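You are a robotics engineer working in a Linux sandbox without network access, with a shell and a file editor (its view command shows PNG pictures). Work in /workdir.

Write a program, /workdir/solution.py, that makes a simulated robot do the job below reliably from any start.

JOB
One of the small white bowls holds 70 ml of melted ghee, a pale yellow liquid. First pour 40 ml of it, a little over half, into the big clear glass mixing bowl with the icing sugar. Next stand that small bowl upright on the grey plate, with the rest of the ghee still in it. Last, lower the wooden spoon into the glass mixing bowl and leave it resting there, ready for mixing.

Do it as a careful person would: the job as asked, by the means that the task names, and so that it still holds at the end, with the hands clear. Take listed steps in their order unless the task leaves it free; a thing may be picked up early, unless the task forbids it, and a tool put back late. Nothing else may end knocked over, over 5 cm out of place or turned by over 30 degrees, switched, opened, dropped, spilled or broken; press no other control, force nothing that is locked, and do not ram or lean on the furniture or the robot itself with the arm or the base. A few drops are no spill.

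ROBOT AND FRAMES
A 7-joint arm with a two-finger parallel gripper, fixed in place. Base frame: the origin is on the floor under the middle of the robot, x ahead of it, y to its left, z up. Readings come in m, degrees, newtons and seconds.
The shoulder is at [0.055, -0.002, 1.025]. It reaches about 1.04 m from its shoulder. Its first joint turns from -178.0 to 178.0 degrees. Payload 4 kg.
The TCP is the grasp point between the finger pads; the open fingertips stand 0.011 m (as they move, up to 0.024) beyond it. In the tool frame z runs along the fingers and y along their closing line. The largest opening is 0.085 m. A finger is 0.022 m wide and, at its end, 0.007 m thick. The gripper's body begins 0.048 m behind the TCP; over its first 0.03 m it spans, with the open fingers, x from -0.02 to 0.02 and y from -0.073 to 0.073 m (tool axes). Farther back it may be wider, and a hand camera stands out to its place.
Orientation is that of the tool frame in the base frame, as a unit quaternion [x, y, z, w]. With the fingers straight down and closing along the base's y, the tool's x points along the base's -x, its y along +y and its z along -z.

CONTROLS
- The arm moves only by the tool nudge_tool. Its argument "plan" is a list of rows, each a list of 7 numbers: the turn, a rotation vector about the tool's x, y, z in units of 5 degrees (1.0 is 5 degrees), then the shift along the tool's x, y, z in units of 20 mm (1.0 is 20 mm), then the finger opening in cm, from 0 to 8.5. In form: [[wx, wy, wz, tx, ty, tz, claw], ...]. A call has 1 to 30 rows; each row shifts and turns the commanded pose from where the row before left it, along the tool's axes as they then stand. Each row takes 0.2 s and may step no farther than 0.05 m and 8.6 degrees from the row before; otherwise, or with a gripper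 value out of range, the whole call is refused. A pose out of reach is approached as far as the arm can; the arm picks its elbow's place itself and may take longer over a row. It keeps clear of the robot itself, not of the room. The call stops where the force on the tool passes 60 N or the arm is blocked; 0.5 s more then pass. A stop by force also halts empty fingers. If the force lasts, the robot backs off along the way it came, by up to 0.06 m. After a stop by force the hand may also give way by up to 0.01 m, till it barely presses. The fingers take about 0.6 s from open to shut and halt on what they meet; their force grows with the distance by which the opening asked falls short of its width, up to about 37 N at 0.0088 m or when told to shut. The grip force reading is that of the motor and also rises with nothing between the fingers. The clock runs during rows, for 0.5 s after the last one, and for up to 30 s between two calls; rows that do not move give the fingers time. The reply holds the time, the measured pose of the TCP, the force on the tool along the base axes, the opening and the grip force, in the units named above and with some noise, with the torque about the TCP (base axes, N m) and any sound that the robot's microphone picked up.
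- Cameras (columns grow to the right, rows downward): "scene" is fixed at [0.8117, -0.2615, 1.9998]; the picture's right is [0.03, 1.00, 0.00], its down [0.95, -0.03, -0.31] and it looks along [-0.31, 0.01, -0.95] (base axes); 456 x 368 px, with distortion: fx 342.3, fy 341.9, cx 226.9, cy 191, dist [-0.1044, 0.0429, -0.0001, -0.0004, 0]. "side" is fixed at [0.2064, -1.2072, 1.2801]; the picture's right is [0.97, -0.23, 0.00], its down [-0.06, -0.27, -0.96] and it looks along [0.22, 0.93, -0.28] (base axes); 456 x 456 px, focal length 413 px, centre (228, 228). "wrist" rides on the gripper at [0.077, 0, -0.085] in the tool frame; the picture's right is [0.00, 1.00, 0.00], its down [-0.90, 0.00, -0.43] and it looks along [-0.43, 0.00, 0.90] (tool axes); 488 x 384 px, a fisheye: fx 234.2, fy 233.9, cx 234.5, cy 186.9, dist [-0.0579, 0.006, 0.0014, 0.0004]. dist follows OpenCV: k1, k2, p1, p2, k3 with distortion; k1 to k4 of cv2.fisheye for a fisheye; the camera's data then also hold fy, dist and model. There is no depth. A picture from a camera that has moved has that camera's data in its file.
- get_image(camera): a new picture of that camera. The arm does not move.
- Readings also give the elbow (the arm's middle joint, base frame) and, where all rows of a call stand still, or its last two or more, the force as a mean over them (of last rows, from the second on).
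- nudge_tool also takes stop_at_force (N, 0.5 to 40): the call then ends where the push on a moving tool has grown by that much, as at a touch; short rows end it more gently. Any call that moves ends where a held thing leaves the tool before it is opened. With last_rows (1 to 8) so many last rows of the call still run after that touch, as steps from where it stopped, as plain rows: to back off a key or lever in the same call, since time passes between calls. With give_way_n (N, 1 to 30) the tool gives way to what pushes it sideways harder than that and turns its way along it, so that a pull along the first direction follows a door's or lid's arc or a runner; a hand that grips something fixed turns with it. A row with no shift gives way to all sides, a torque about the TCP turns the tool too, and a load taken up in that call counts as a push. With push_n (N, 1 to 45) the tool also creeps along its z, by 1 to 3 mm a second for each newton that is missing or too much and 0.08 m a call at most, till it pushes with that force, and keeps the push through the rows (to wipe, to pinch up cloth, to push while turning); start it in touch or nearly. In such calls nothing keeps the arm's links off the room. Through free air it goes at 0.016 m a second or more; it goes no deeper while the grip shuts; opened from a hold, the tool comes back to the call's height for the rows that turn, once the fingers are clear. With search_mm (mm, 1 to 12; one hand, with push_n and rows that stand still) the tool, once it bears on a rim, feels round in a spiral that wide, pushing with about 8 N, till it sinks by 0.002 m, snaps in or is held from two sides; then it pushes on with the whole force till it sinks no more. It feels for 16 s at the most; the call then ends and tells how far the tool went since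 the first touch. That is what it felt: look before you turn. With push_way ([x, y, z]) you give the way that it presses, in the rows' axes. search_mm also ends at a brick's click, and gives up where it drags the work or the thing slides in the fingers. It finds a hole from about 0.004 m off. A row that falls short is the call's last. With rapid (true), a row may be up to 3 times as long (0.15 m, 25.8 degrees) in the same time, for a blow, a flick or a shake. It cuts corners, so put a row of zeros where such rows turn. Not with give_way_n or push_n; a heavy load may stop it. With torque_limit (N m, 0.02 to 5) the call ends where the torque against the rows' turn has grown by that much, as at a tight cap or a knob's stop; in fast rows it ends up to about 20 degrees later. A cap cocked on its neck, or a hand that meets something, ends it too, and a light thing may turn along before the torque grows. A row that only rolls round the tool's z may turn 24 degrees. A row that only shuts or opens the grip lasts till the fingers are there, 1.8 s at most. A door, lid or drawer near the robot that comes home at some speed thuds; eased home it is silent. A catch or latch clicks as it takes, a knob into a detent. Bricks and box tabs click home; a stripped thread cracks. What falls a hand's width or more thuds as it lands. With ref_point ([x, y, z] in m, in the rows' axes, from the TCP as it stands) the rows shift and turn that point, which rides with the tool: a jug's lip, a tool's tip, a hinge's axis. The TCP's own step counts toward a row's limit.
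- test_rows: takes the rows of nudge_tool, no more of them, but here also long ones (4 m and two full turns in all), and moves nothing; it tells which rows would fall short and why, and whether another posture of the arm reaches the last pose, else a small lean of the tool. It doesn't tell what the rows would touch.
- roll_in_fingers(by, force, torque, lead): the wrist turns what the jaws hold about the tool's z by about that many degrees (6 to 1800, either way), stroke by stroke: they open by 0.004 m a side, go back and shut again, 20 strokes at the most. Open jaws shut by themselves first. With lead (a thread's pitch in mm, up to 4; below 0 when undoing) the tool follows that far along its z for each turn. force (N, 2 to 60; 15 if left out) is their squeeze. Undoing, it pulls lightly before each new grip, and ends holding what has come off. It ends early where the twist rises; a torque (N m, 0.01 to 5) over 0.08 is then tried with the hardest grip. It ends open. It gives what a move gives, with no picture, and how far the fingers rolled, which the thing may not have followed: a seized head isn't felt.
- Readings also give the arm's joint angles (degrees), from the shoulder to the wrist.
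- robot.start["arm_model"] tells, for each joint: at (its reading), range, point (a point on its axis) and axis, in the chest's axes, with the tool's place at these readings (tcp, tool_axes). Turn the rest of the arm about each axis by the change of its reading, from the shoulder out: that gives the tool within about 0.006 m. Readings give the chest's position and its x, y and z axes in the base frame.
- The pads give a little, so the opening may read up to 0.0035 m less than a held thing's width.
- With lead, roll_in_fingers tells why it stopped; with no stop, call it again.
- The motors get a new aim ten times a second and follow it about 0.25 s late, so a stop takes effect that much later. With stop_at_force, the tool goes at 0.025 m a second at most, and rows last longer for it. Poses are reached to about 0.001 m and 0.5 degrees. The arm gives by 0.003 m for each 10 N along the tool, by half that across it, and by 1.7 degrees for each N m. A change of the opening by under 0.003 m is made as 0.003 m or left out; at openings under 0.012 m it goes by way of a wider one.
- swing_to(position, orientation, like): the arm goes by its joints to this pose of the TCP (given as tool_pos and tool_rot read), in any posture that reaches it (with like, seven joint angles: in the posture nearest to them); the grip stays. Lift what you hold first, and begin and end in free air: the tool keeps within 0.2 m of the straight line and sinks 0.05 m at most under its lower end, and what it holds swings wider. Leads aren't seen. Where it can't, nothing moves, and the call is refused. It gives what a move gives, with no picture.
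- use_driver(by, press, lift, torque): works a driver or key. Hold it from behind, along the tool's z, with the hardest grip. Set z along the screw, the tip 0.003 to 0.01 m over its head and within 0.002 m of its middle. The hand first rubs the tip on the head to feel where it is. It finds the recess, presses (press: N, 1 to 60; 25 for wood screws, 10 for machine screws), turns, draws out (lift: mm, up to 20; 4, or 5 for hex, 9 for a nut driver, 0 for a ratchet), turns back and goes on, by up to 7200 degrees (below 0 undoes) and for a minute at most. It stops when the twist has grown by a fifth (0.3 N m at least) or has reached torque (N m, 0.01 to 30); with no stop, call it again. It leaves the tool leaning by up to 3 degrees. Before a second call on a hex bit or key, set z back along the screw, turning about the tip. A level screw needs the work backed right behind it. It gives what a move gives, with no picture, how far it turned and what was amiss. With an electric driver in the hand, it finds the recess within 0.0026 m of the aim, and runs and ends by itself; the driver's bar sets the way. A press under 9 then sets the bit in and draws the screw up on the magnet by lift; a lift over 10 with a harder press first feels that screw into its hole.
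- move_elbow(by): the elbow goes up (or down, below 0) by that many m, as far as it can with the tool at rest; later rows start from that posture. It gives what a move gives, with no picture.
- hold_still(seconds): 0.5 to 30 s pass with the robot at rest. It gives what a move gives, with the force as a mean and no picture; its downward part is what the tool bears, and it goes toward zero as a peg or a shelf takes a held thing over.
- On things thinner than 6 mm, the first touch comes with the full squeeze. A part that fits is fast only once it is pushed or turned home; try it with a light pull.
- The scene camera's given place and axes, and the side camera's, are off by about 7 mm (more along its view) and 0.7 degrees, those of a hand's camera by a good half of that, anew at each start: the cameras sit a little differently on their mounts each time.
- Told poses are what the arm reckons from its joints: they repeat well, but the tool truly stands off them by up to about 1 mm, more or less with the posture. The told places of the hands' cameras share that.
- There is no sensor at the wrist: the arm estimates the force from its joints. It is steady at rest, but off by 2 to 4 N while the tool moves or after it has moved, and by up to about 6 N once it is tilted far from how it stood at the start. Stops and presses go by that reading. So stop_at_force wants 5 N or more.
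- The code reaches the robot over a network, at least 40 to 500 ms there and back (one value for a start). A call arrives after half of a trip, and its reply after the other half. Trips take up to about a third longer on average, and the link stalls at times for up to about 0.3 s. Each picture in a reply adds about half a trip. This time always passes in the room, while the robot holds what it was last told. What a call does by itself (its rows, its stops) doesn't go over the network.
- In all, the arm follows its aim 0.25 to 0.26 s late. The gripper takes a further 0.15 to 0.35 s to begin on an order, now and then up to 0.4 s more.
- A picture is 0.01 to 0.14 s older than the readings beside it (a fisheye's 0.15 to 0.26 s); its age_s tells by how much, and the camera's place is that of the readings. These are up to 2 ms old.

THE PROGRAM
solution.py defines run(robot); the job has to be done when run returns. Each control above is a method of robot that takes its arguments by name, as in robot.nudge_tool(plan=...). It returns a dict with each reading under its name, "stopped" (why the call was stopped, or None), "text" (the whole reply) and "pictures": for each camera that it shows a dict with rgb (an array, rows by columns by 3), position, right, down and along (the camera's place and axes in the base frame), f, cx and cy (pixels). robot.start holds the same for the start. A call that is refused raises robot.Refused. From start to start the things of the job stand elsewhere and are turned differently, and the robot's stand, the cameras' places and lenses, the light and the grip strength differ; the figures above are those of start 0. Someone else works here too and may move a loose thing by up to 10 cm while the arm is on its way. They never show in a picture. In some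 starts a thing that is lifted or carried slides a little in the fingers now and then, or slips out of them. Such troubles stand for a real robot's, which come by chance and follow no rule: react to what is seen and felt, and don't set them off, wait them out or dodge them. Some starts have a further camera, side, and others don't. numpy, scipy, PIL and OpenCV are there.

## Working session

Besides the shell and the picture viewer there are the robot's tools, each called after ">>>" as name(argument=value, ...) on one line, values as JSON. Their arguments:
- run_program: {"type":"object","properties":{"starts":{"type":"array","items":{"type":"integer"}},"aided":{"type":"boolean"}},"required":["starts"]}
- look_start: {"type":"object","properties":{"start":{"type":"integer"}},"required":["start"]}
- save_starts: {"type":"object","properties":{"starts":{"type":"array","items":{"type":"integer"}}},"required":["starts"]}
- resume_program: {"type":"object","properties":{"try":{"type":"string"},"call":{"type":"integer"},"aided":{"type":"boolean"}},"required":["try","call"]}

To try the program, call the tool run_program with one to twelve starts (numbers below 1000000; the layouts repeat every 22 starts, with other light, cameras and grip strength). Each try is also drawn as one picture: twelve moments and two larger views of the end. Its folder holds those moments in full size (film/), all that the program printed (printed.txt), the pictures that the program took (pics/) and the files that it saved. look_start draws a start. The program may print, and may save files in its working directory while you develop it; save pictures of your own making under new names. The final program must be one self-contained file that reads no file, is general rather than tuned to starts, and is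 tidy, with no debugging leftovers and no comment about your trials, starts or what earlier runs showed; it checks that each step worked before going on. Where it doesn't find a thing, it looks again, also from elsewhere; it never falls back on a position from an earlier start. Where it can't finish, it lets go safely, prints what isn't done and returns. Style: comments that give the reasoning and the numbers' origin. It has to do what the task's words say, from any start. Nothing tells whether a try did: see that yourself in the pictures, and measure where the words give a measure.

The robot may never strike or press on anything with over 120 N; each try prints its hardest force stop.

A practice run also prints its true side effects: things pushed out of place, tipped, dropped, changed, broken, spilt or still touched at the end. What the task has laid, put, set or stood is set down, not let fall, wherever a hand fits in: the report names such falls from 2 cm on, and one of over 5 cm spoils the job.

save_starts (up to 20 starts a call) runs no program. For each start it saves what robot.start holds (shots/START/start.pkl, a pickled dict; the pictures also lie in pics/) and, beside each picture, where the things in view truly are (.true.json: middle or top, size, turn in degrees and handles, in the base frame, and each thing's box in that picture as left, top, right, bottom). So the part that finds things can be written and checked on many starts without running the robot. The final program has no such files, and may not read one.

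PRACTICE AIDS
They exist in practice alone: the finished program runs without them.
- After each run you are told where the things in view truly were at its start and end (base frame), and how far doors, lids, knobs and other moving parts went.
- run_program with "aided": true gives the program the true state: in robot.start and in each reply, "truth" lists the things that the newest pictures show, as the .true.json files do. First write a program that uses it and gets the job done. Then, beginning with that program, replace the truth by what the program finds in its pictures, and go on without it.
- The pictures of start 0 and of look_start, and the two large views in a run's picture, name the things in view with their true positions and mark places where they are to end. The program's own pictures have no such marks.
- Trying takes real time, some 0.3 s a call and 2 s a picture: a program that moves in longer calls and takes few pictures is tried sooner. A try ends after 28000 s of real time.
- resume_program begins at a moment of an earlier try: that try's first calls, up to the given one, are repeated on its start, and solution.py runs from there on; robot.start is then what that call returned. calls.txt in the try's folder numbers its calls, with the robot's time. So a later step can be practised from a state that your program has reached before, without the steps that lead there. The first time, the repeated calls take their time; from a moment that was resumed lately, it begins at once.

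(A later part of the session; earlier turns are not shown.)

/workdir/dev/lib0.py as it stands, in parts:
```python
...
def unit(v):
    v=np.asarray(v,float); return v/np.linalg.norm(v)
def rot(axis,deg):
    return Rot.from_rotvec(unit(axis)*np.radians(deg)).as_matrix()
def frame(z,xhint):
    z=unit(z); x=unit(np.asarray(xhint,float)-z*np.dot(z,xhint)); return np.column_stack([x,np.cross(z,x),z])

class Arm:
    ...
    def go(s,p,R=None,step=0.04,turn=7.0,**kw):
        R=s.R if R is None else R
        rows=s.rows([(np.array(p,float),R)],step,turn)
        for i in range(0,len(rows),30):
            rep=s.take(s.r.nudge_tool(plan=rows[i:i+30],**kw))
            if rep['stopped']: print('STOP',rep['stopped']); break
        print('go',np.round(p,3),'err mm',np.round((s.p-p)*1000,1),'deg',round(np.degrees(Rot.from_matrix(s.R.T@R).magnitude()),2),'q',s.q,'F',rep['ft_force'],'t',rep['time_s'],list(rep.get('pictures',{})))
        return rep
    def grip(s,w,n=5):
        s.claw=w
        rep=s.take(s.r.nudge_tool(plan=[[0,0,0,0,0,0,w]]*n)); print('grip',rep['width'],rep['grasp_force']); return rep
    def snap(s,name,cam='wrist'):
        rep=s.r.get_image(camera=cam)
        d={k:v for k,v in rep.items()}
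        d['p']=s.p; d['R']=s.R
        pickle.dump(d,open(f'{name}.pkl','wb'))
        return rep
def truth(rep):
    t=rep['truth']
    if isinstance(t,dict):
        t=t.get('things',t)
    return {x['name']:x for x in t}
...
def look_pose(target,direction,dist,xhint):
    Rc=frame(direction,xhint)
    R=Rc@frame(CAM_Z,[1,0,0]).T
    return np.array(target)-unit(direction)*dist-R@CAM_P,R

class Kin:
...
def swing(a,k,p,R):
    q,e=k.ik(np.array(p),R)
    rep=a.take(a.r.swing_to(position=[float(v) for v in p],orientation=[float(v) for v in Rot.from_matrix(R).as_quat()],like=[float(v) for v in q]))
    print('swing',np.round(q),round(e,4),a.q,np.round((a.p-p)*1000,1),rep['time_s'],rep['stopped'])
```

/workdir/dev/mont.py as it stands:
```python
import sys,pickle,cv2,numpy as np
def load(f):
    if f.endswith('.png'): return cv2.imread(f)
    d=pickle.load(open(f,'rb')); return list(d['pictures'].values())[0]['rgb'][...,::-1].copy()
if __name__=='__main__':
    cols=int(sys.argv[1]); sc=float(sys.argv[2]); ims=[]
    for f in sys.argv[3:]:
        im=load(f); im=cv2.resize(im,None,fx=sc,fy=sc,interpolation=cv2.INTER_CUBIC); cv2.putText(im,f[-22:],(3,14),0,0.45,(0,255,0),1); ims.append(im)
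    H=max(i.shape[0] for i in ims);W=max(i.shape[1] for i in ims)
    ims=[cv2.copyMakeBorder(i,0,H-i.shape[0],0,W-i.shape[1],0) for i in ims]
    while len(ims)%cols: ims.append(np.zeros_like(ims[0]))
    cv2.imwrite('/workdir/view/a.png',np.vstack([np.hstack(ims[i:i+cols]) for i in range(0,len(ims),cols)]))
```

View /workdir/view/a.png

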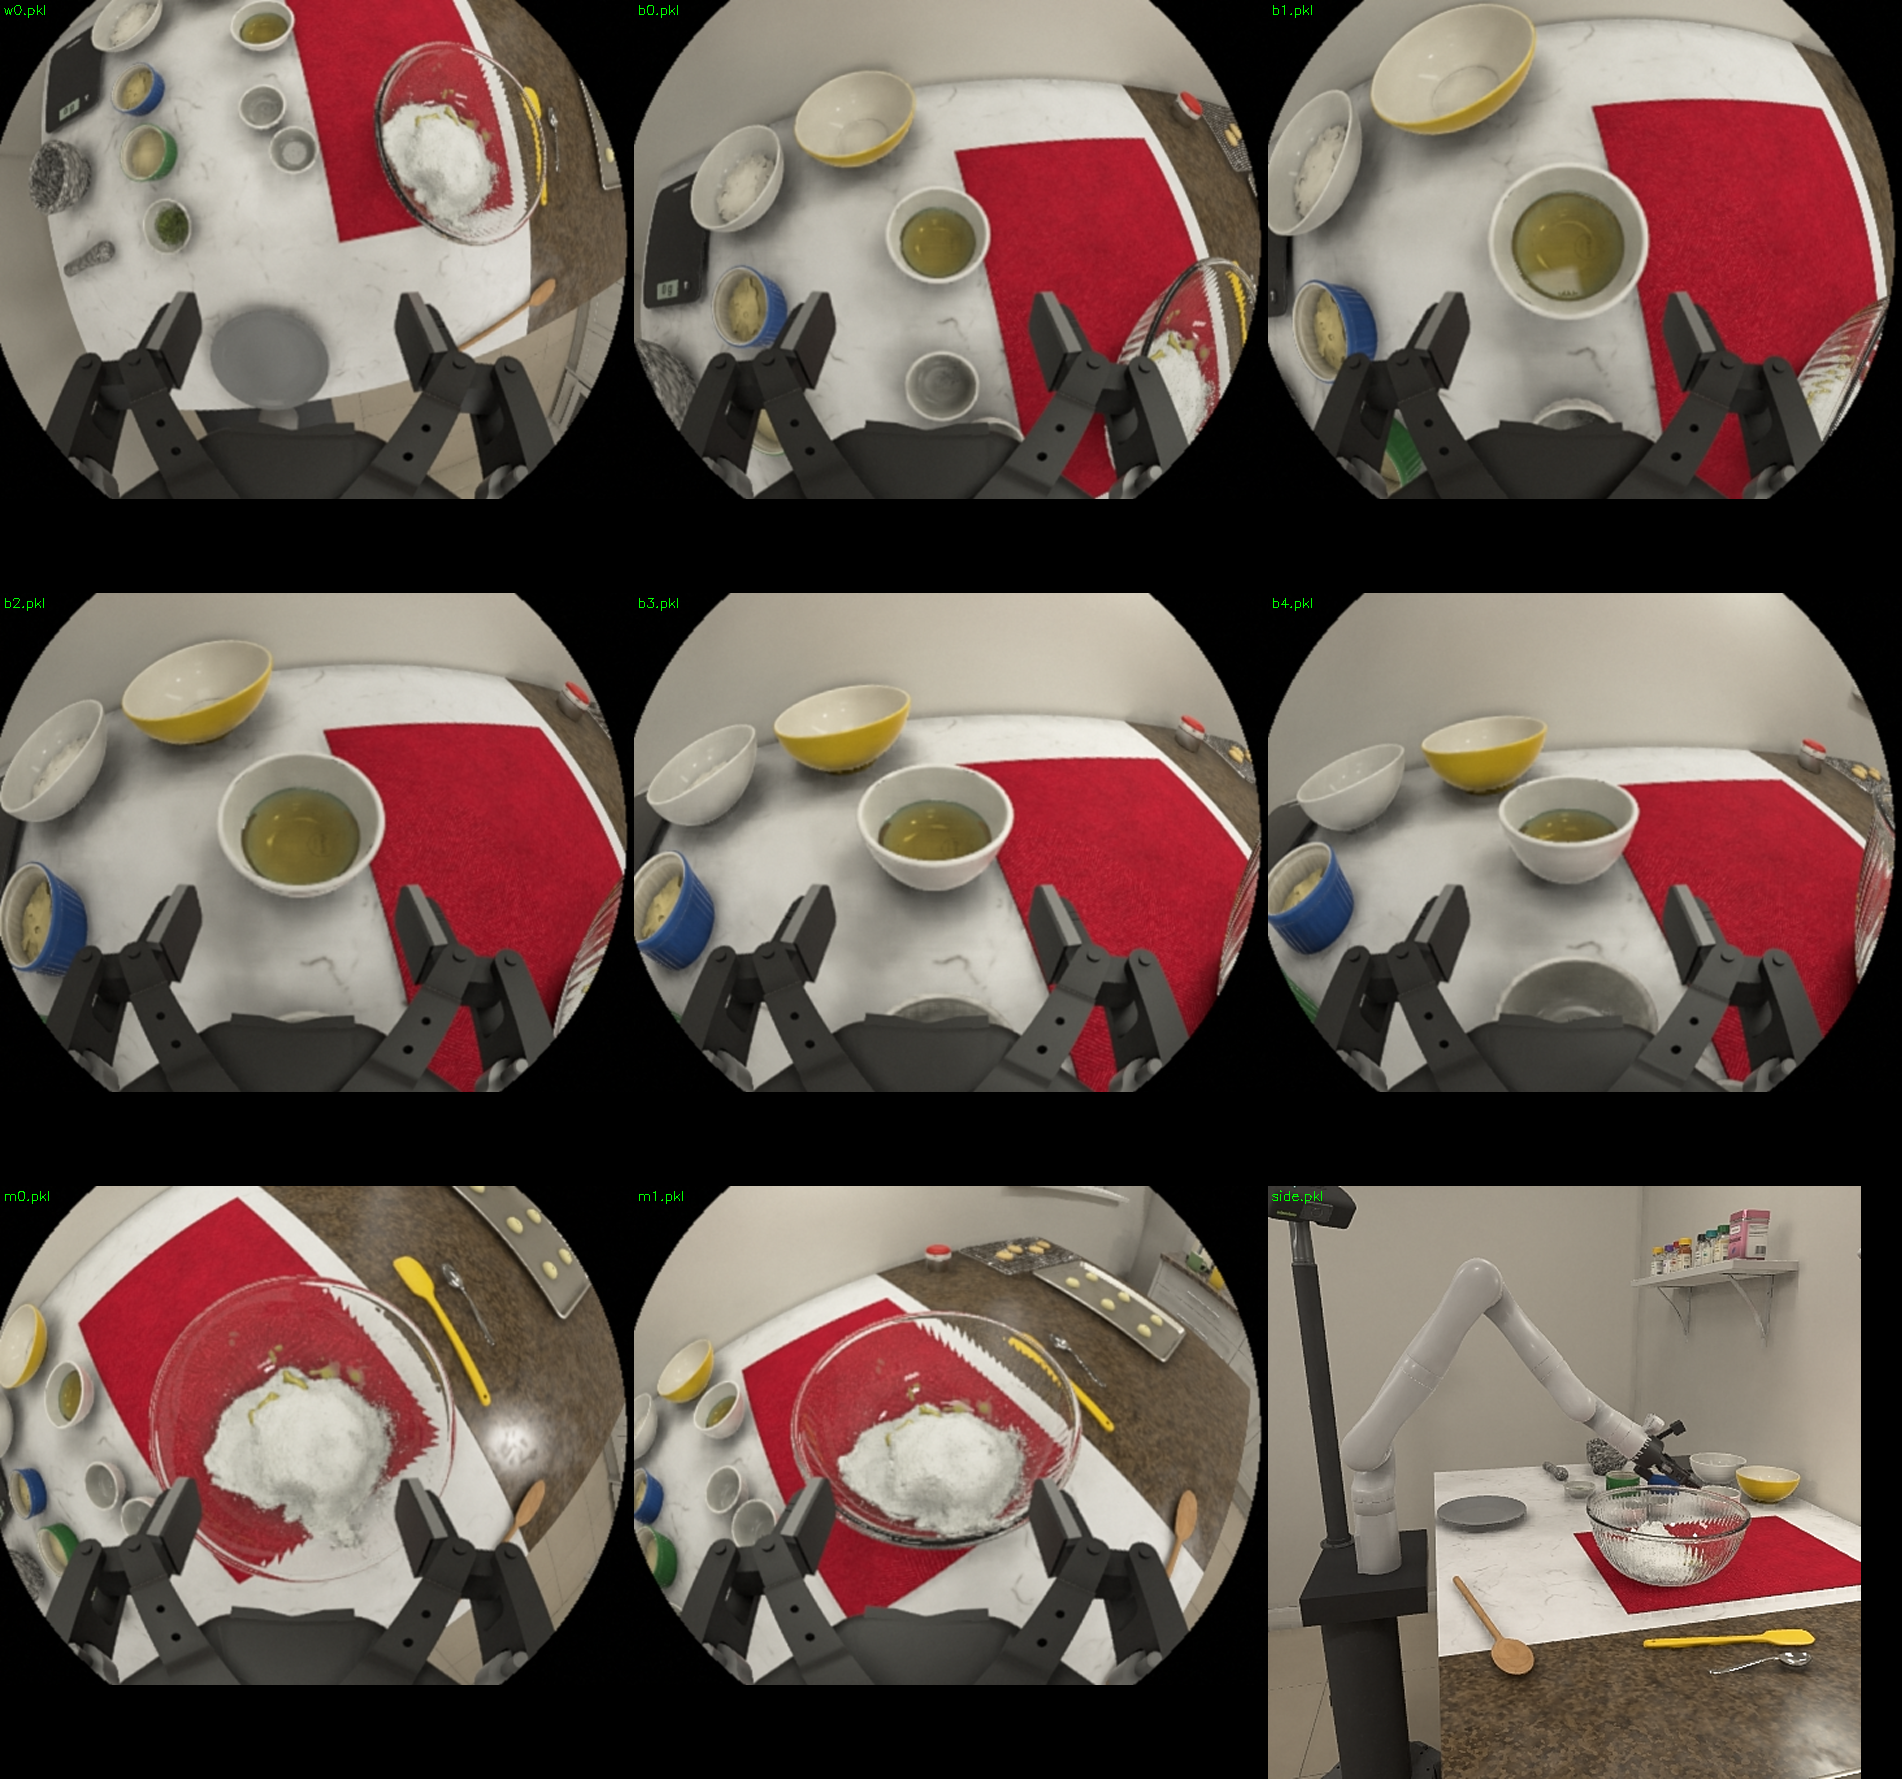

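```bash
cd /workdir; cat >> dev/lib0.py <<'EOF'

class Cam:
    def __init__(s,pic):
        s.rgb=pic['rgb']; s.o=np.array(pic['position'],float)
        s.R=Rot.from_matrix(np.column_stack([pic['right'],pic['down'],pic['along']])).as_matrix()
        s.f=np.array([pic['f'],pic.get('fy',pic['f'])]); s.c=np.array([pic['cx'],pic['cy']])
        s.d=np.array(pic.get('dist',np.zeros(5)),float); s.fish=pic.get('model')=='fisheye'
    def proj(s,P):
        X=(np.asarray(P,float)-s.o)@s.R
        if s.fish:
            r=np.hypot(X[...,0],X[...,1])+1e-12; t=np.arctan2(r,X[...,2]); t2=t*t
            td=t*(1+t2*(s.d[0]+t2*(s.d[1]+t2*(s.d[2]+t2*s.d[3]))))
            u=X[...,:2]*(td/r)[...,None]
        else:
            x,y=X[...,0]/X[...,2],X[...,1]/X[...,2]; r2=x*x+y*y; k1,k2,p1,p2,k3=s.d
            g=1+r2*(k1+r2*(k2+r2*k3))
            u=np.stack([x*g+2*p1*x*y+p2*(r2+2*x*x),y*g+p1*(r2+2*y*y)+2*p2*x*y],-1)
        return u*s.f+s.c
    def ray(s,uv):
        uv=np.asarray(uv,float).reshape(-1,1,2); K=np.array([[s.f[0],0,s.c[0]],[0,s.f[1],s.c[1]],[0,0,1]])
        n=(cv2.fisheye.undistortPoints(uv,K,s.d) if s.fish else cv2.undistortPoints(uv,K,s.d)).reshape(-1,2)
        v=np.c_[n,np.ones(len(n))]@s.R.T
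        return v/np.linalg.norm(v,axis=1,keepdims=True)
def loadcam(f):
    d=pickle.load(open(f,'rb')); return Cam(list(d['pictures'].values())[0])
def circle(c,r,n=90,R=np.eye(3)):
    t=np.linspace(0,2*np.pi,n,endpoint=False); return np.array(c)+r*np.c_[np.cos(t),np.sin(t),0*t]@R.T
EOF
python3 - <<'EOF'
import sys; sys.path.insert(0,'/workdir/dev')
from lib0 import *
ims=[]
for i in (1,2,3,4):
    c=loadcam(f'/workdir/runs/004_start0/b{i}.pkl')
    b=np.array([0.826,-0.154,0.888]); u=c.proj(b).round().astype(int); S=6;h=72
    im=cv2.resize(c.rgb[u[1]-h:u[1]+h,u[0]-h:u[0]+h,::-1],None,fx=S,fy=S,interpolation=cv2.INTER_CUBIC)
    for p in c.proj(circle([0.826,-0.154,0.914],0.047,40)):
        cv2.circle(im,tuple(((p-u+h+0.5)*S-0.5).round().astype(int)),2,(255,0,0),-1)
    ims.append(im)
cv2.imwrite('/workdir/view/a.png',np.vstack([np.hstack(ims[:2]),np.hstack(ims[2:])]))
print(pickle.load(open('/workdir/runs/004_start0/b1.pkl','rb')).keys())
print(pickle.load(open('/workdir/runs/004_start0/b1.pkl','rb'))['truth'])
EOF
```

```text
dict_keys(['stopped', 'text', 'taken', 'truth', 'pictures', 'p', 'R'])
[{'name': 'small bowl', 'centre': [0.826, -0.154, 0.888], 'size': [0.095, 0.093, 0.056], 'yaw': 180.0, 'tilt': 0, 'foot_top_z': [0.86, 0.916]}, {'name': 'mixing bowl', 'centre': [0.587, -0.394, 0.919], 'size': [0.28, 0.28, 0.115], 'yaw': -175.0, 'tilt': 0, 'foot_top_z': [0.862, 0.977]}, {'name': 'side plate', 'centre': [0.295, -0.051, 0.87], 'size': [0.2, 0.197, 0.02], 'yaw': -19.0, 'tilt': 0, 'foot_top_z': [0.86, 0.88]}, {'name': 'wooden spoon', 'centre': [0.257, -0.504, 0.868], 'size': [0.299, 0.048, 0.016], 'yaw': -76.0, 'tilt': 0, 'foot_top_z': [0.86, 0.876], 'handles': [[0.243, -0.446, 0.866]]}, {'name': 'fluted ramekin', 'centre': [0.687, -0.13, 0.879], 'size': [0.066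, 0.065, 0.038], 'yaw': -90.0, 'tilt': 0, 'foot_top_z': [0.86, 0.898]}, {'name': 'pinch bowl', 'centre': [0.613, -0.161, 0.881], 'size': [0.064, 0.063, 0.042], 'yaw': -90.0, 'tilt': 0, 'foot_top_z': [0.86, 0.902]}, {'name': 'ramekin of gram flour', 'centre': [0.79, 0.07, 0.883], 'size': [0.09, 0.088, 0.046], 'yaw': -90.0, 'tilt': 0, 'foot_top_z': [0.86, 0.906]}, {'name': 'clean bowl', 'centre': [0.995, -0.085, 0.894], 'size': [0.15, 0.148, 0.068], 'yaw': -90.0, 'tilt': 0, 'foot_top_z': [0.86, 0.928]}, {'name': 'ramekin of semolina', 'centre': [0.67, 0.06, 0.883], 'size': [0.09, 0.088, 0.046], 'yaw': -90.0, 'tilt': 0, 'foot_top_z': [0.86, 0.906]}, {'name': 'place mat', 'centre': [0.71, -0.366, 0.861], 'corners': [[0.95, -0.533, 0.862], [0.95, -0.2, 0.862], [0.47, -0.2, 0.862], [0.47, -0.532, 0.862]], 'top_z': 0.862, 'own_corners': [[0.47, -0.2, 0.862], [0.47, -0.532, 0.862], [0.95, -0.533, 0.862], [0.95, -0.2, 0.862]], 'lies_open': 1.0}, {'name': 'bowl of flour', 'centre': [0.95, 0.08, 0.894], 'size': [0.15, 0.148, 0.068], 'yaw': -90.0, 'tilt': 0, 'foot_top_z': [0.86, 0.928]}, {'name': 'dish of chopped pistachios', 'centre': [0.55, 0.05, 0.875], 'size': [0.085, 0.083, 0.03], 'yaw': -90.0, 'tilt': 0, 'foot_top_z': [0.86, 0.89]}, {'name': 'kitchen scale tare button', 'centre': [0.834, 0.195, 0.879], 'handles': [[0.834, 0.195, 0.881]], 'moves': 'slides', 'axis': [0.0, 0.0, -1.0], 'now': -0.0, 'shut_open': [0.0, 0.002]}, {'name': 'mortar', 'centre': [0.69, 0.25, 0.905], 'size': [0.13, 0.127, 0.09], 'yaw': -90.0, 'tilt': 0, 'foot_top_z': [0.86, 0.95]}, {'name': 'kitchen scale', 'centre': [0.92, 0.25, 0.869], 'size': [0.17, 0.22, 0.018], 'yaw': -90.0, 'tilt': 0, 'foot_top_z': [0.86, 0.878]}]
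```

View /workdir/view/a.png

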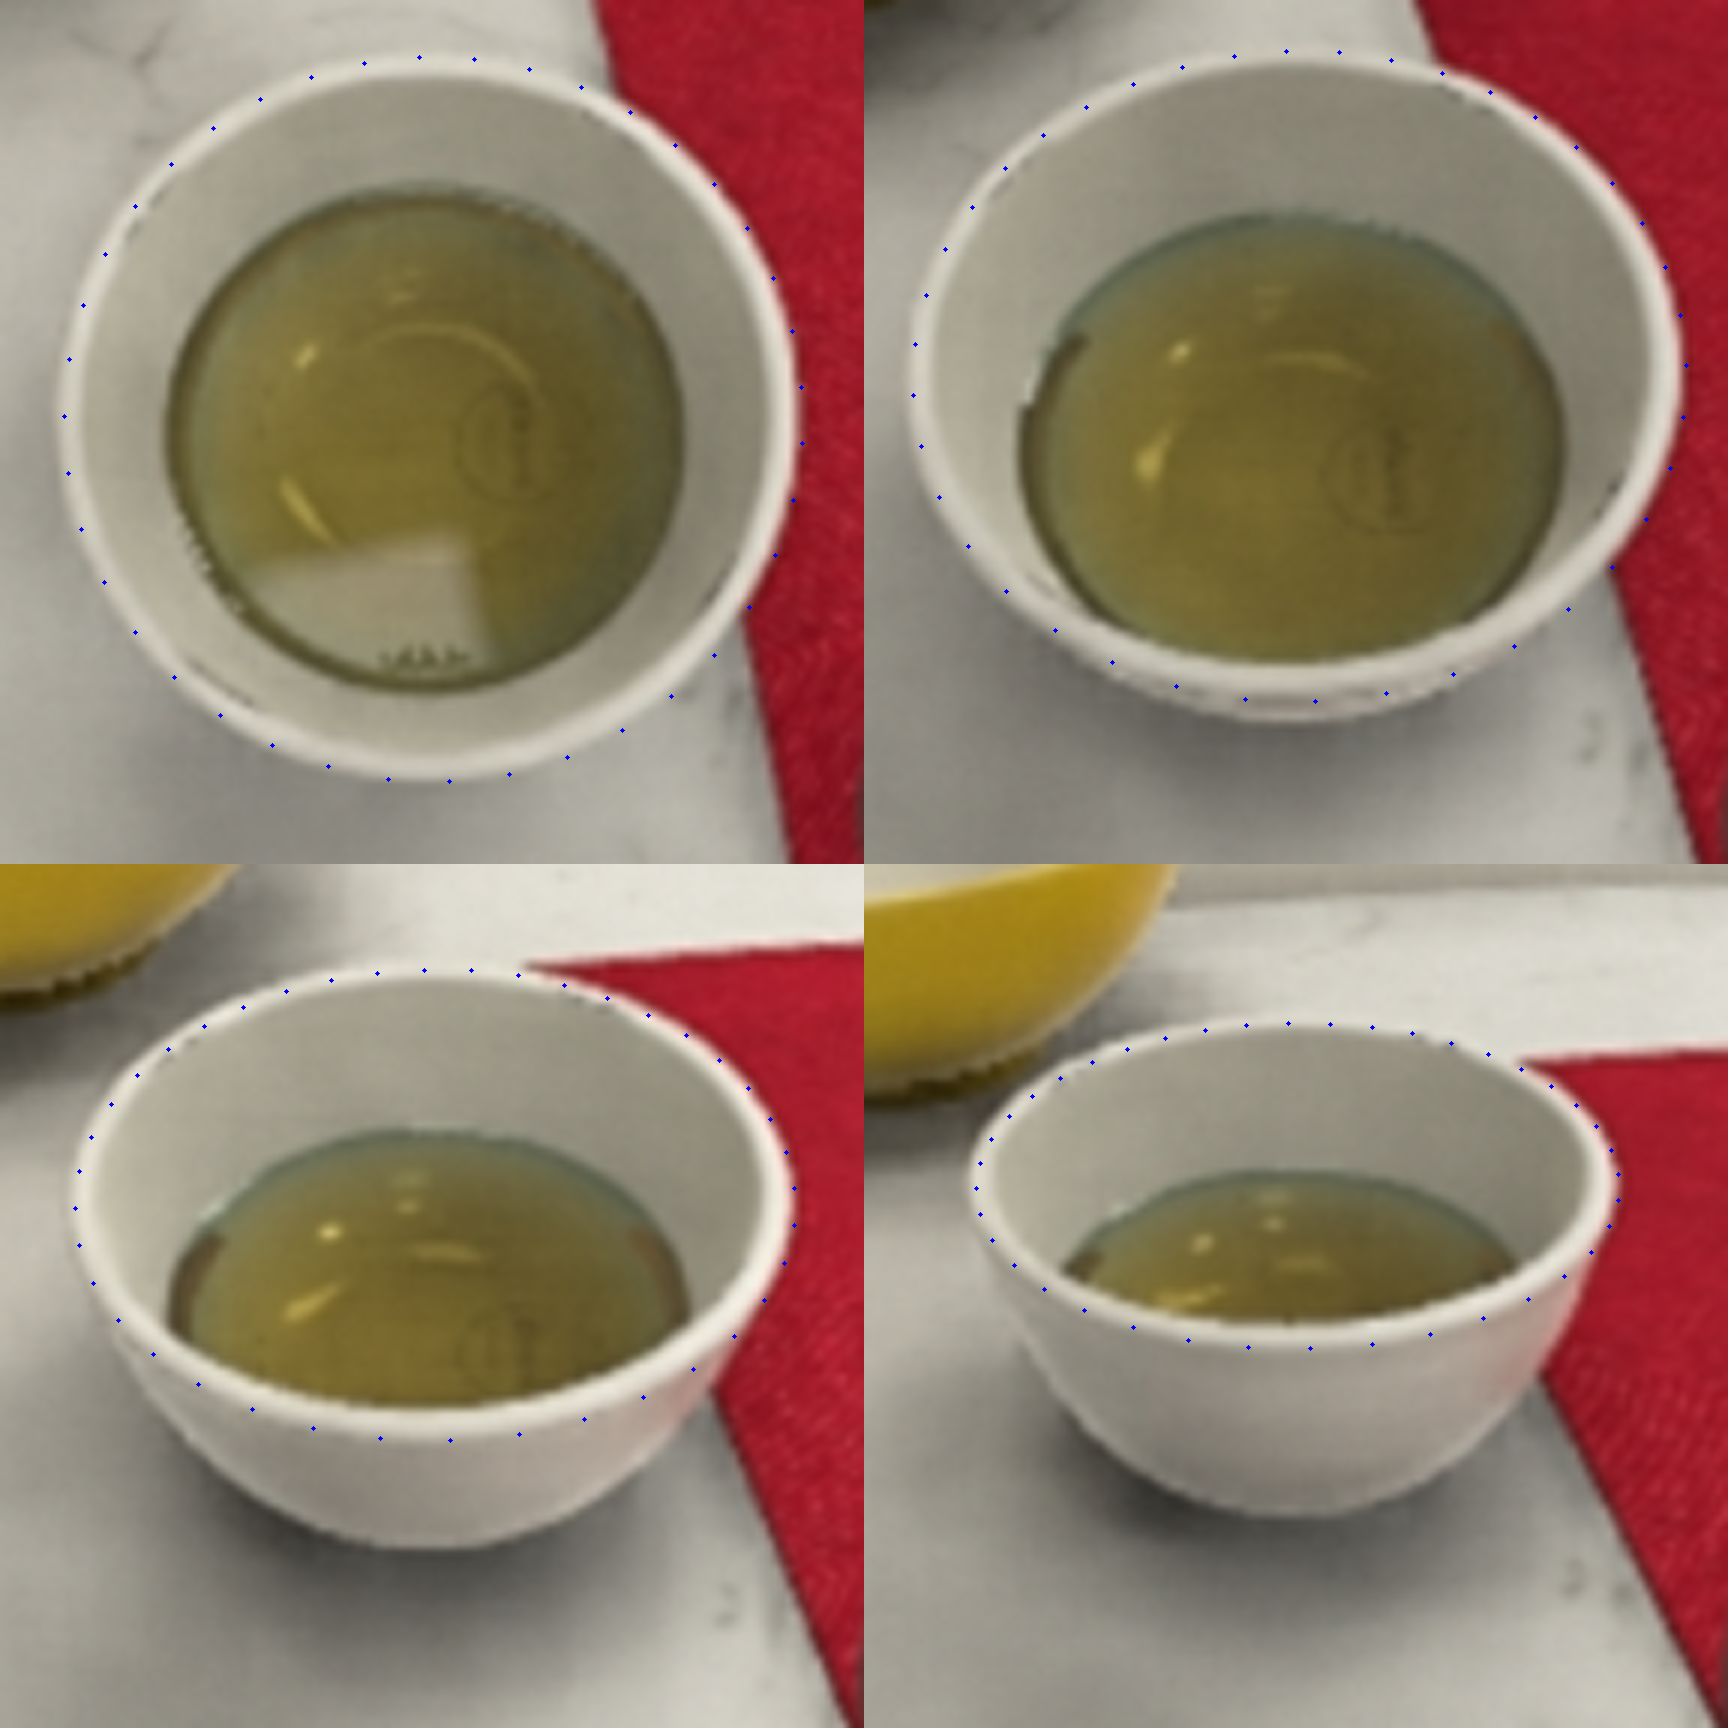

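```bash
cd /workdir; cat > dev/t1.py <<'EOF'
import sys; sys.path.insert(0,'/workdir/dev')
from lib0 import *
from scipy.ndimage import map_coordinates
from scipy.optimize import least_squares
def samp(img,uv): return map_coordinates(img,[uv[...,1],uv[...,0]],order=3,mode='nearest')
def edge(cam,img,c,r,w,kind,n=120):
    P=circle(c,r,n); u=cam.proj(P); t=np.roll(u,-1,0)-np.roll(u,1,0); nn=np.c_[t[:,1],-t[:,0]]; nn/=np.linalg.norm(nn,axis=1)[:,None]
    if np.mean(np.sum(nn*(u-u.mean(0)),1))<0: nn=-nn
    s=np.arange(-w,w+.01,0.1); U=u[:,None]+s[None,:,None]*nn[:,None]
    if kind=='ridge': g=samp(img,U)*2-samp(img,U+2.5*nn[:,None])-samp(img,U-2.5*nn[:,None])
    else: g=kind*(samp(img,U+0.7*nn[:,None])-samp(img,U-0.7*nn[:,None]))
    k=g.argmax(1); return U[np.arange(n),k],g.max(1)
def dist(cam,uv,c,r):
    d=cam.ray(uv); P=cam.o+d*((c[2]-cam.o[2])/d[:,2])[:,None]
    v=P-c; Q=c+v/np.linalg.norm(v,axis=1)[:,None]*r; T=np.cross([0,0,1],v)
    q=cam.proj(Q); t=cam.proj(Q+T*1e-3)-q; t/=np.linalg.norm(t,axis=1)[:,None]
    return (uv-q)[:,0]*t[:,1]-(uv-q)[:,1]*t[:,0]
cams=[loadcam(f'/workdir/runs/004_start0/b{i}.pkl') for i in range(5)]
b=np.array([0.826,-0.154,0.9155])
rim=[edge(c,c.rgb[...,2].astype(float),b,0.0455,3,'ridge') for c in cams]
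o0=[c.o.copy() for c in cams]
def f(x):
    for c,o in zip(cams,o0): c.o=o+c.R@x[4:7]
    return np.r_[np.concatenate([dist(c,e[0],x[:3],x[3]) for c,e in zip(cams,rim)]),x[4:7]/0.004]
r=least_squares(f,np.r_[b,0.0455,0,0,0],loss='cauchy',f_scale=0.5,x_scale=0.001); print(r.x.round(4),np.median(np.abs(r.fun))); f(r.x)
b=r.x[:3]
x=np.array([0.889,0.0375])
for it in range(3):
    liq=[edge(c,c.rgb[...,2].astype(float),[b[0],b[1],x[0]],x[1],3,1) for c in cams]
    def g(x,sel=range(5)):
        out=[]
        for i in sel:
            c,e=cams[i],liq[i]; d=c.ray(e[0]); P=c.o+d*((b[2]-c.o[2])/d[:,2])[:,None]; ok=np.linalg.norm(P-b,axis=1)<0.041
            out.append(dist(c,e[0][ok],np.array([b[0],b[1],x[0]]),x[1]))
        return np.concatenate(out)
    r=least_squares(g,x,loss='cauchy',f_scale=0.5,x_scale=0.001); x=r.x; print(x.round(4),np.median(np.abs(r.fun)))
for i in range(5): print(i,least_squares(g,x,args=([i],),loss='cauchy',f_scale=0.5,x_scale=0.001).x.round(4))
c=cams[4]; S=8;h=64; u=c.proj(b-[0,0,0.02]).round().astype(int)
im=cv2.resize(c.rgb[u[1]-h:u[1]+h,u[0]-h:u[0]+h,::-1],None,fx=S,fy=S,interpolation=cv2.INTER_CUBIC)
for z,rr in [(0.046,0.0455),(0.036,0.0432),(0.026,0.0400),(0.016,0.035),(0.008,0.028),(0.0,0.02)]:
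  for p in c.proj(circle([b[0],b[1],0.86+z],rr,120)):
        cv2.circle(im,tuple(((p-u+h+0.5)*S-0.5).round().astype(int)),1,(255,0,0),-1)
cv2.imwrite('/workdir/view/a.png',im)
EOF
python3 dev/t1.py
```

```text
[ 8.271e-01 -1.534e-01  9.157e-01  4.630e-02 -0.000e+00 -4.000e-04
 -4.100e-03] 0.24351421888067792
[0.89   0.0377] 0.3858556608145901
[0.89   0.0377] 0.40010162595119736
[0.89   0.0377] 0.3958711605501902
0 [0.8919 0.0375]
1 [0.8898 0.0378]
2 [0.8901 0.0374]
3 [0.8901 0.0374]
4 [0.8902 0.0374]
```

View /workdir/view/a.png

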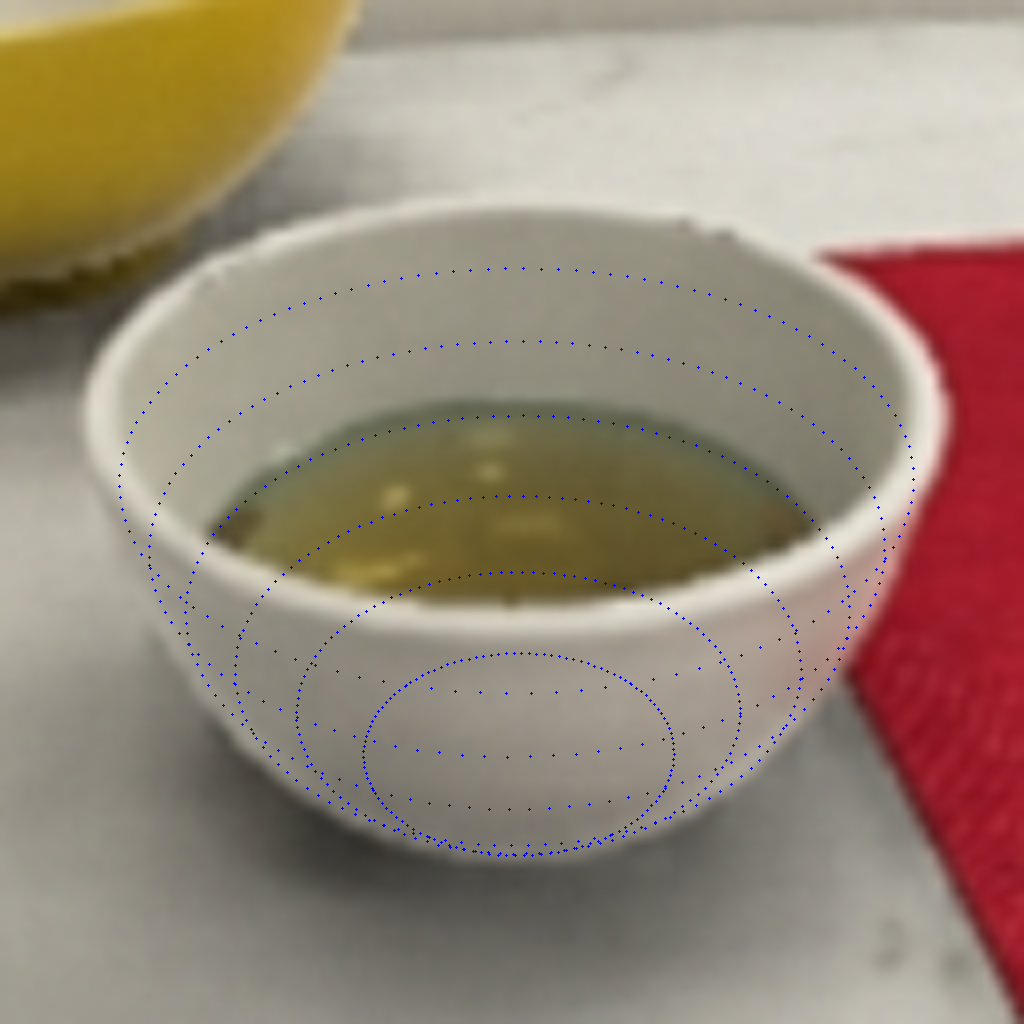

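```bash
cd /workdir; cat >> dev/lib0.py <<'EOF'

Z=np.array([0,0,1.])
def radial(p): return unit([p[0]-0.06,p[1],0])
def pinch(rim,beta=35,alpha=13,side=1,depth=0.021):
    u=radial(rim); l=side*np.cross(Z,u); al,be=np.radians(alpha),np.radians(beta)
    phi=np.arctan2(np.tan(be),np.sin(al))
    er=-u*np.cos(phi)+l*np.sin(phi); t=u*np.sin(phi)+l*np.cos(phi)
    d=-np.sin(al)*er-np.cos(al)*Z
    z=np.cos(be)*d+np.sin(be)*t; x=np.cos(be)*t-np.sin(be)*d
    d0=depth-0.024*np.cos(be)-0.011*np.sin(be)
    p=rim+er*0.0460+d*d0-0.0065*t
    return p,frame(z,x),er
EOF
cat > dev/e2.py <<'EOF'
def run(robot):
    a=Arm(robot); k=Kin(robot.start)
    T=truth(robot.start)
    b=np.array(T['small bowl']['centre']); b[2]=0.916
    u=radial(b)
    p,R=look_pose(b,u*0.34-Z*0.94,0.3,u)
    swing(a,k,p,R); T=truth(a.snap('v0')); b=np.array(T['small bowl']['centre']); b[2]=0.916
    p,R,er=pinch(b)
    a.claw=3.2
    a.go(p+Z*0.05,R); T=truth(a.snap('v1')); print(T['small bowl']); b=np.array(T['small bowl']['centre']); b[2]=0.916
    p,R,er=pinch(b)
    a.go(p+Z*0.03,R)
    a.go(p,R,step=0.01,stop_at_force=8); a.snap('v2')
    a.grip(0,1); print(truth(a.snap('v3'))['small bowl'])
    B=frame(Z,-er); Rtb=a.R.T@B; ptb=a.R.T@(b-a.p)
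    a.go(a.p+Z*0.14,step=0.012); t=truth(a.snap('v4')); print(t['small bowl'],a.p+a.R@ptb)
    m=np.array(t['mixing bowl']['centre'])
    u=radial(m)
    def pose(th,h=1.03):
        lipdir=rot(Z,-90-th*0.45+15)@u
        B=frame(Z,lipdir)@rot([0,1,0],th)
        lip=np.array([m[0],m[1],h])
        c=lip-B[:,0]*0.046
        R=B@Rtb.T
        return c-R@ptb,R
    a.go(*pose(0,1.05),step=0.015,turn=3); a.snap('l00')
    for th in (35,40,45,50,55,60,65,70,75):
        a.go(*pose(th,1.01),step=0.015,turn=2); robot.hold_still(seconds=1); print(th,truth(a.snap(f't{th}'))['small bowl'])
        robot.hold_still(seconds=4); a.snap(f'u{th}')
        if th==50: a.snap('side','side')
        a.go(*pose(0,1.04),step=0.015,turn=3); robot.hold_still(seconds=2); a.snap(f'l{th}')
EOF
cat dev/lib0.py dev/e2.py > solution.py
```

```text
(no output)
```

>>> run_program(starts=[0], aided=true)

```text
start 0: the program ran to its end; ended at 209 s after 90 calls; force stops 0; side effects: ghee bowl is still touched; picture: runs/005_start0/film.png
truly, at the start (base frame, m): small bowl middle [0.826, -0.154, 0.888], turned 180.0 degrees; mixing bowl middle [0.587, -0.394, 0.919], turned -175.0 degrees; side plate middle [0.295, -0.051, 0.87], turned -19.0 degrees; wooden spoon middle [0.257, -0.504, 0.868], turned -76.0 degrees
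truly, at the end (base frame, m): small bowl middle [0.609, -0.355, 0.997], turned 159.0 degrees; mixing bowl middle [0.587, -0.394, 0.919], turned -175.0 degrees; side plate middle [0.295, -0.051, 0.87], turned -19.0 degrees; wooden spoon middle [0.257, -0.504, 0.868], turned -76.0 degrees; place mat middle [0.71, -0.366, 0.861], its own corners [[0.47, -0.2, 0.862], [0.47, -0.532, 0.862], [0.95, -0.533, 0.862], [0.95, -0.2, 0.862]], 100% lying open; pinch bowl middle [0.613, -0.161, 0.881], turned -90.0 degrees; fluted ramekin middle [0.687, -0.13, 0.879], turned -90.0 degrees; spatula middle [0.58, -0.635, 0.864], turned -8.0 degrees; dish of chopped pistachios middle [0.55, 0.05, 0.875], turned -90.0 degrees; ramekin of semolina middle [0.67, 0.06, 0.883], turned -90.0 degrees; teaspoon middle [0.59, -0.695, 0.867], turned -5.0 degrees; ramekin of gram flour middle [0.79, 0.07, 0.883], turned -90.0 degrees
truly, parts that move: kitchen scale tare button slides from 0 (shut) to 2 (open) mm: -0 at the start, -0 to -0 on the way, -0 at the end
5 []
go [ 0.621 -0.349  1.084] err mm [-0.4 -0.5 -0.4] deg 0.27 q [-56.1  26.  -15.3  87.5 -43.6  35.2  17.5] F [0.3, 0.3, -1.3] t 80.5 []
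50 {'name': 'small bowl', 'centre': [0.626, -0.358, 1.024], 'size': [0.095, 0.093, 0.056], 'yaw': 132.0, 'tilt': 49, 'foot_top_z': [0.971, 1.078]}
go [ 0.615 -0.306  1.045] err mm [-0.3  0.1 -0.1] deg 0.4 q [-18.2  22.5   9.6  90.4   8.   31.6   2.4] F [2.0, -0.1, -2.3] t 91.6 []
go [ 0.618 -0.355  1.089] err mm [-0.5 -0.7  0.5] deg 0.26 q [-60.1  26.2 -18.2  89.2 -49.8  34.2  20.4] F [0.4, 0.9, -1.9] t 101.0 []
55 {'name': 'small bowl', 'centre': [0.629, -0.362, 1.029], 'size': [0.095, 0.093, 0.056], 'yaw': 129.0, 'tilt': 54, 'foot_top_z': [0.972, 1.085]}
go [ 0.615 -0.306  1.045] err mm [ 0.   0.2 -0.6] deg 0.46 q [-18.   22.4   9.8  90.6   7.9  31.2   3. ] F [0.7, -0.5, -1.9] t 112.2 []
go [ 0.614 -0.361  1.093] err mm [ 0.1 -0.1  1.5] deg 0.4 q [-63.9  26.7 -21.3  90.9 -56.   33.3  23.5] F [1.6, 1.3, -1.9] t 122.8 []
60 {'name': 'small bowl', 'centre': [0.63, -0.365, 1.032], 'size': [0.095, 0.093, 0.056], 'yaw': 126.0, 'tilt': 59, 'foot_top_z': [0.975, 1.089]}
go [ 0.615 -0.306  1.045] err mm [ 0.5  0.2 -0.1] deg 0.12 q [-17.2  22.6  10.7  90.4   8.   31.4   2.3] F [1.4, 0.1, -1.8] t 134.5 []
go [ 0.61  -0.367  1.096] err mm [-0.3 -0.3 -0.4] deg 0.13 q [-70.1  28.1 -27.5  93.5 -63.   31.3  29.2] F [1.5, 1.0, -1.6] t 145.7 []
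65 {'name': 'small bowl', 'centre': [0.63, -0.368, 1.035], 'size': [0.095, 0.093, 0.056], 'yaw': 123.0, 'tilt': 64, 'foot_top_z': [0.978, 1.092]}
go [ 0.615 -0.306  1.045] err mm [-0.4  0.3  0.6] deg 0.24 q [-18.1  22.5   9.5  90.3   8.3  31.8   2.3] F [1.3, 0.1, -1.5] t 157.7 []
go [ 0.605 -0.372  1.099] err mm [-0.3  0.2 -1. ] deg 0.38 q [-76.1  29.8 -33.8  96.6 -72.3  29.2  37. ] F [1.0, 1.9, -0.6] t 169.3 []
70 {'name': 'small bowl', 'centre': [0.629, -0.371, 1.039], 'size': [0.095, 0.093, 0.056], 'yaw': 121.0, 'tilt': 69, 'foot_top_z': [0.984, 1.095]}
go [ 0.615 -0.306  1.045] err mm [ 0.7 -0.6  0.2] deg 0.51 q [-17.5  22.6  10.2  90.3   8.6  31.5   2.3] F [0.9, -0.3, -1.8] t 181.6 []
go [ 0.599 -0.378  1.101] err mm [-1.1  0.  -0.4] deg 0.46 q [-82.9  32.6 -42.2  99.6 -80.7  26.2  45.4] F [1.8, 0.7, -1.6] t 193.8 []
75 {'name': 'small bowl', 'centre': [0.632, -0.369, 1.04], 'size': [0.095, 0.093, 0.056], 'yaw': 120.0, 'tilt': 75, 'foot_top_z': [0.987, 1.094]}
go [ 0.615 -0.306  1.045] err mm [0.3 0.2 0.9] deg 0.22 q [-18.8  22.5   8.7  90.1   8.8  31.9   2.1] F [1.6, 0.3, -1.5] t 206.6 []
```

```bash
cd /workdir; head -24 runs/005_start0/printed.txt | cut -c1-220; cd runs/005_start0; python3 ../../dev/mont.py 4 1 v1.pkl v2.pkl v3.pkl v4.pkl l00.pkl t35.pkl t40.pkl t45.pkl u50.pkl l50.pkl t60.pkl l60.pkl t70.pkl l70.pkl l75.pkl side.pkl
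```

```text
swing [-12.  24.  -0.  86.  -0.  24.   0.] 0.0 [-12.5  23.9  -1.4  86.2   1.   24.5  -0.7] [0.2 0.1 0.2] 5.8 None
go [ 0.814 -0.108  0.971] err mm [ 0.8 -0.6  0.5] deg 0.25 q [-8.8 42.7 -3.1 69.1  9.2 31.6 11.6] F [0.9, -0.7, 1.5] t 7.4 []
{'name': 'small bowl', 'centre': [0.826, -0.154, 0.888], 'size': [0.095, 0.093, 0.056], 'yaw': 180.0, 'tilt': 0, 'foot_top_z': [0.86, 0.916]}
go [ 0.814 -0.108  0.951] err mm [-1.5  0.5 -0.7] deg 0.25 q [-8.3 43.6 -2.4 71.5  9.5 28.2 10.8] F [0.6, 0.1, 0.5] t 8.5 []
go [ 0.814 -0.108  0.921] err mm [-0.2 -0.4  0.1] deg 0.28 q [-8.5 45.6 -2.3 73.3  9.4 24.4 10.6] F [0.8, 0.9, 0.7] t 10.4 []
grip 0.0065 35.8
{'name': 'small bowl', 'centre': [0.825, -0.153, 0.888], 'size': [0.095, 0.093, 0.056], 'yaw': 179.0, 'tilt': 1, 'foot_top_z': [0.859, 0.917]}
go [ 0.814 -0.109  1.061] err mm [ 0.1  0.  -0.6] deg 0.18 q [-9.7 39.2 -4.8 59.   7.6 45.2 13.8] F [1.3, 0.5, -2.4] t 15.2 []
{'name': 'small bowl', 'centre': [0.829, -0.154, 1.024], 'size': [0.095, 0.093, 0.056], 'yaw': -177.0, 'tilt': 3, 'foot_top_z': [0.993, 1.054]} [ 0.82603119 -0.15400406  1.05527131]
go [ 0.615 -0.306  1.055] err mm [ 0.4 -0.4  0.2] deg 0.48 q [-18.6  21.9   8.6  89.4   9.6  32.8   1.5] F [0.7, 0.1, -1.3] t 19.8 []
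go [ 0.626 -0.332  1.067] err mm [-0.1 -0.4 -0. ] deg 0.39 q [-44.3  25.3  -7.4  84.2 -26.5  37.2  10.1] F [0.7, 1.2, -2.2] t 24.6 []
35 {'name': 'small bowl', 'centre': [0.623, -0.352, 1.011], 'size': [0.095, 0.093, 0.056], 'yaw': 138.0, 'tilt': 34, 'foot_top_z': [0.961, 1.06]}
go [ 0.615 -0.306  1.045] err mm [-0.4 -0.2  0.1] deg 0.16 q [-18.5  22.4   9.   90.6   8.8  31.2   2. ] F [1.6, 1.0, -3.1] t 34.4 []
go [ 0.625 -0.338  1.073] err mm [ 0.1 -0.2 -0.3] deg 0.36 q [-47.6  25.5  -9.4  84.7 -31.3  37.   11.7] F [0.1, 0.7, -2.7] t 42.2 []
40 {'name': 'small bowl', 'centre': [0.624, -0.354, 1.016], 'size': [0.095, 0.093, 0.056], 'yaw': 136.0, 'tilt': 39, 'foot_top_z': [0.965, 1.066]}
go [ 0.615 -0.306  1.045] err mm [0.7 0.3 0.7] deg 0.32 q [-18.2  22.5   9.3  90.1   8.5  31.8   1.8] F [1.6, 0.8, -1.6] t 52.3 []
go [ 0.623 -0.343  1.079] err mm [-0.4  0.4  0.2] deg 0.52 q [-52.   25.5 -12.4  86.2 -37.5  35.9  14.9] F [1.2, 0.2, -1.5] t 60.7 []
45 {'name': 'small bowl', 'centre': [0.625, -0.356, 1.02], 'size': [0.095, 0.093, 0.056], 'yaw': 134.0, 'tilt': 44, 'foot_top_z': [0.967, 1.072]}
go [ 0.615 -0.306  1.045] err mm [ 0.5  0.3 -0.1] deg 0.35 q [-18.1  22.6   9.4  90.    8.4  32.    2.2] F [1.8, 0.2, -3.4] t 71.5 []
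go [ 0.621 -0.349  1.084] err mm [-0.4 -0.5 -0.4] deg 0.27 q [-56.1  26.  -15.3  87.5 -43.6  35.2  17.5] F [0.3, 0.3, -1.3] t 80.5 []
50 {'name': 'small bowl', 'centre': [0.626, -0.358, 1.024], 'size': [0.095, 0.093, 0.056], 'yaw': 132.0, 'tilt': 49, 'foot_top_z': [0.971, 1.078]}
go [ 0.615 -0.306  1.045] err mm [-0.3  0.1 -0.1] deg 0.4 q [-18.2  22.5   9.6  90.4   8.   31.6   2.4] F [2.0, -0.1, -2.3] t 91.6 []
go [ 0.618 -0.355  1.089] err mm [-0.5 -0.7  0.5] deg 0.26 q [-60.1  26.2 -18.2  89.2 -49.8  34.2  20.4] F [0.4, 0.9, -1.9] t 101.0 []
55 {'name': 'small bowl', 'centre': [0.629, -0.362, 1.029], 'size': [0.095, 0.093, 0.056], 'yaw': 129.0, 'tilt': 54, 'foot_top_z': [0.972, 1.085]}
```

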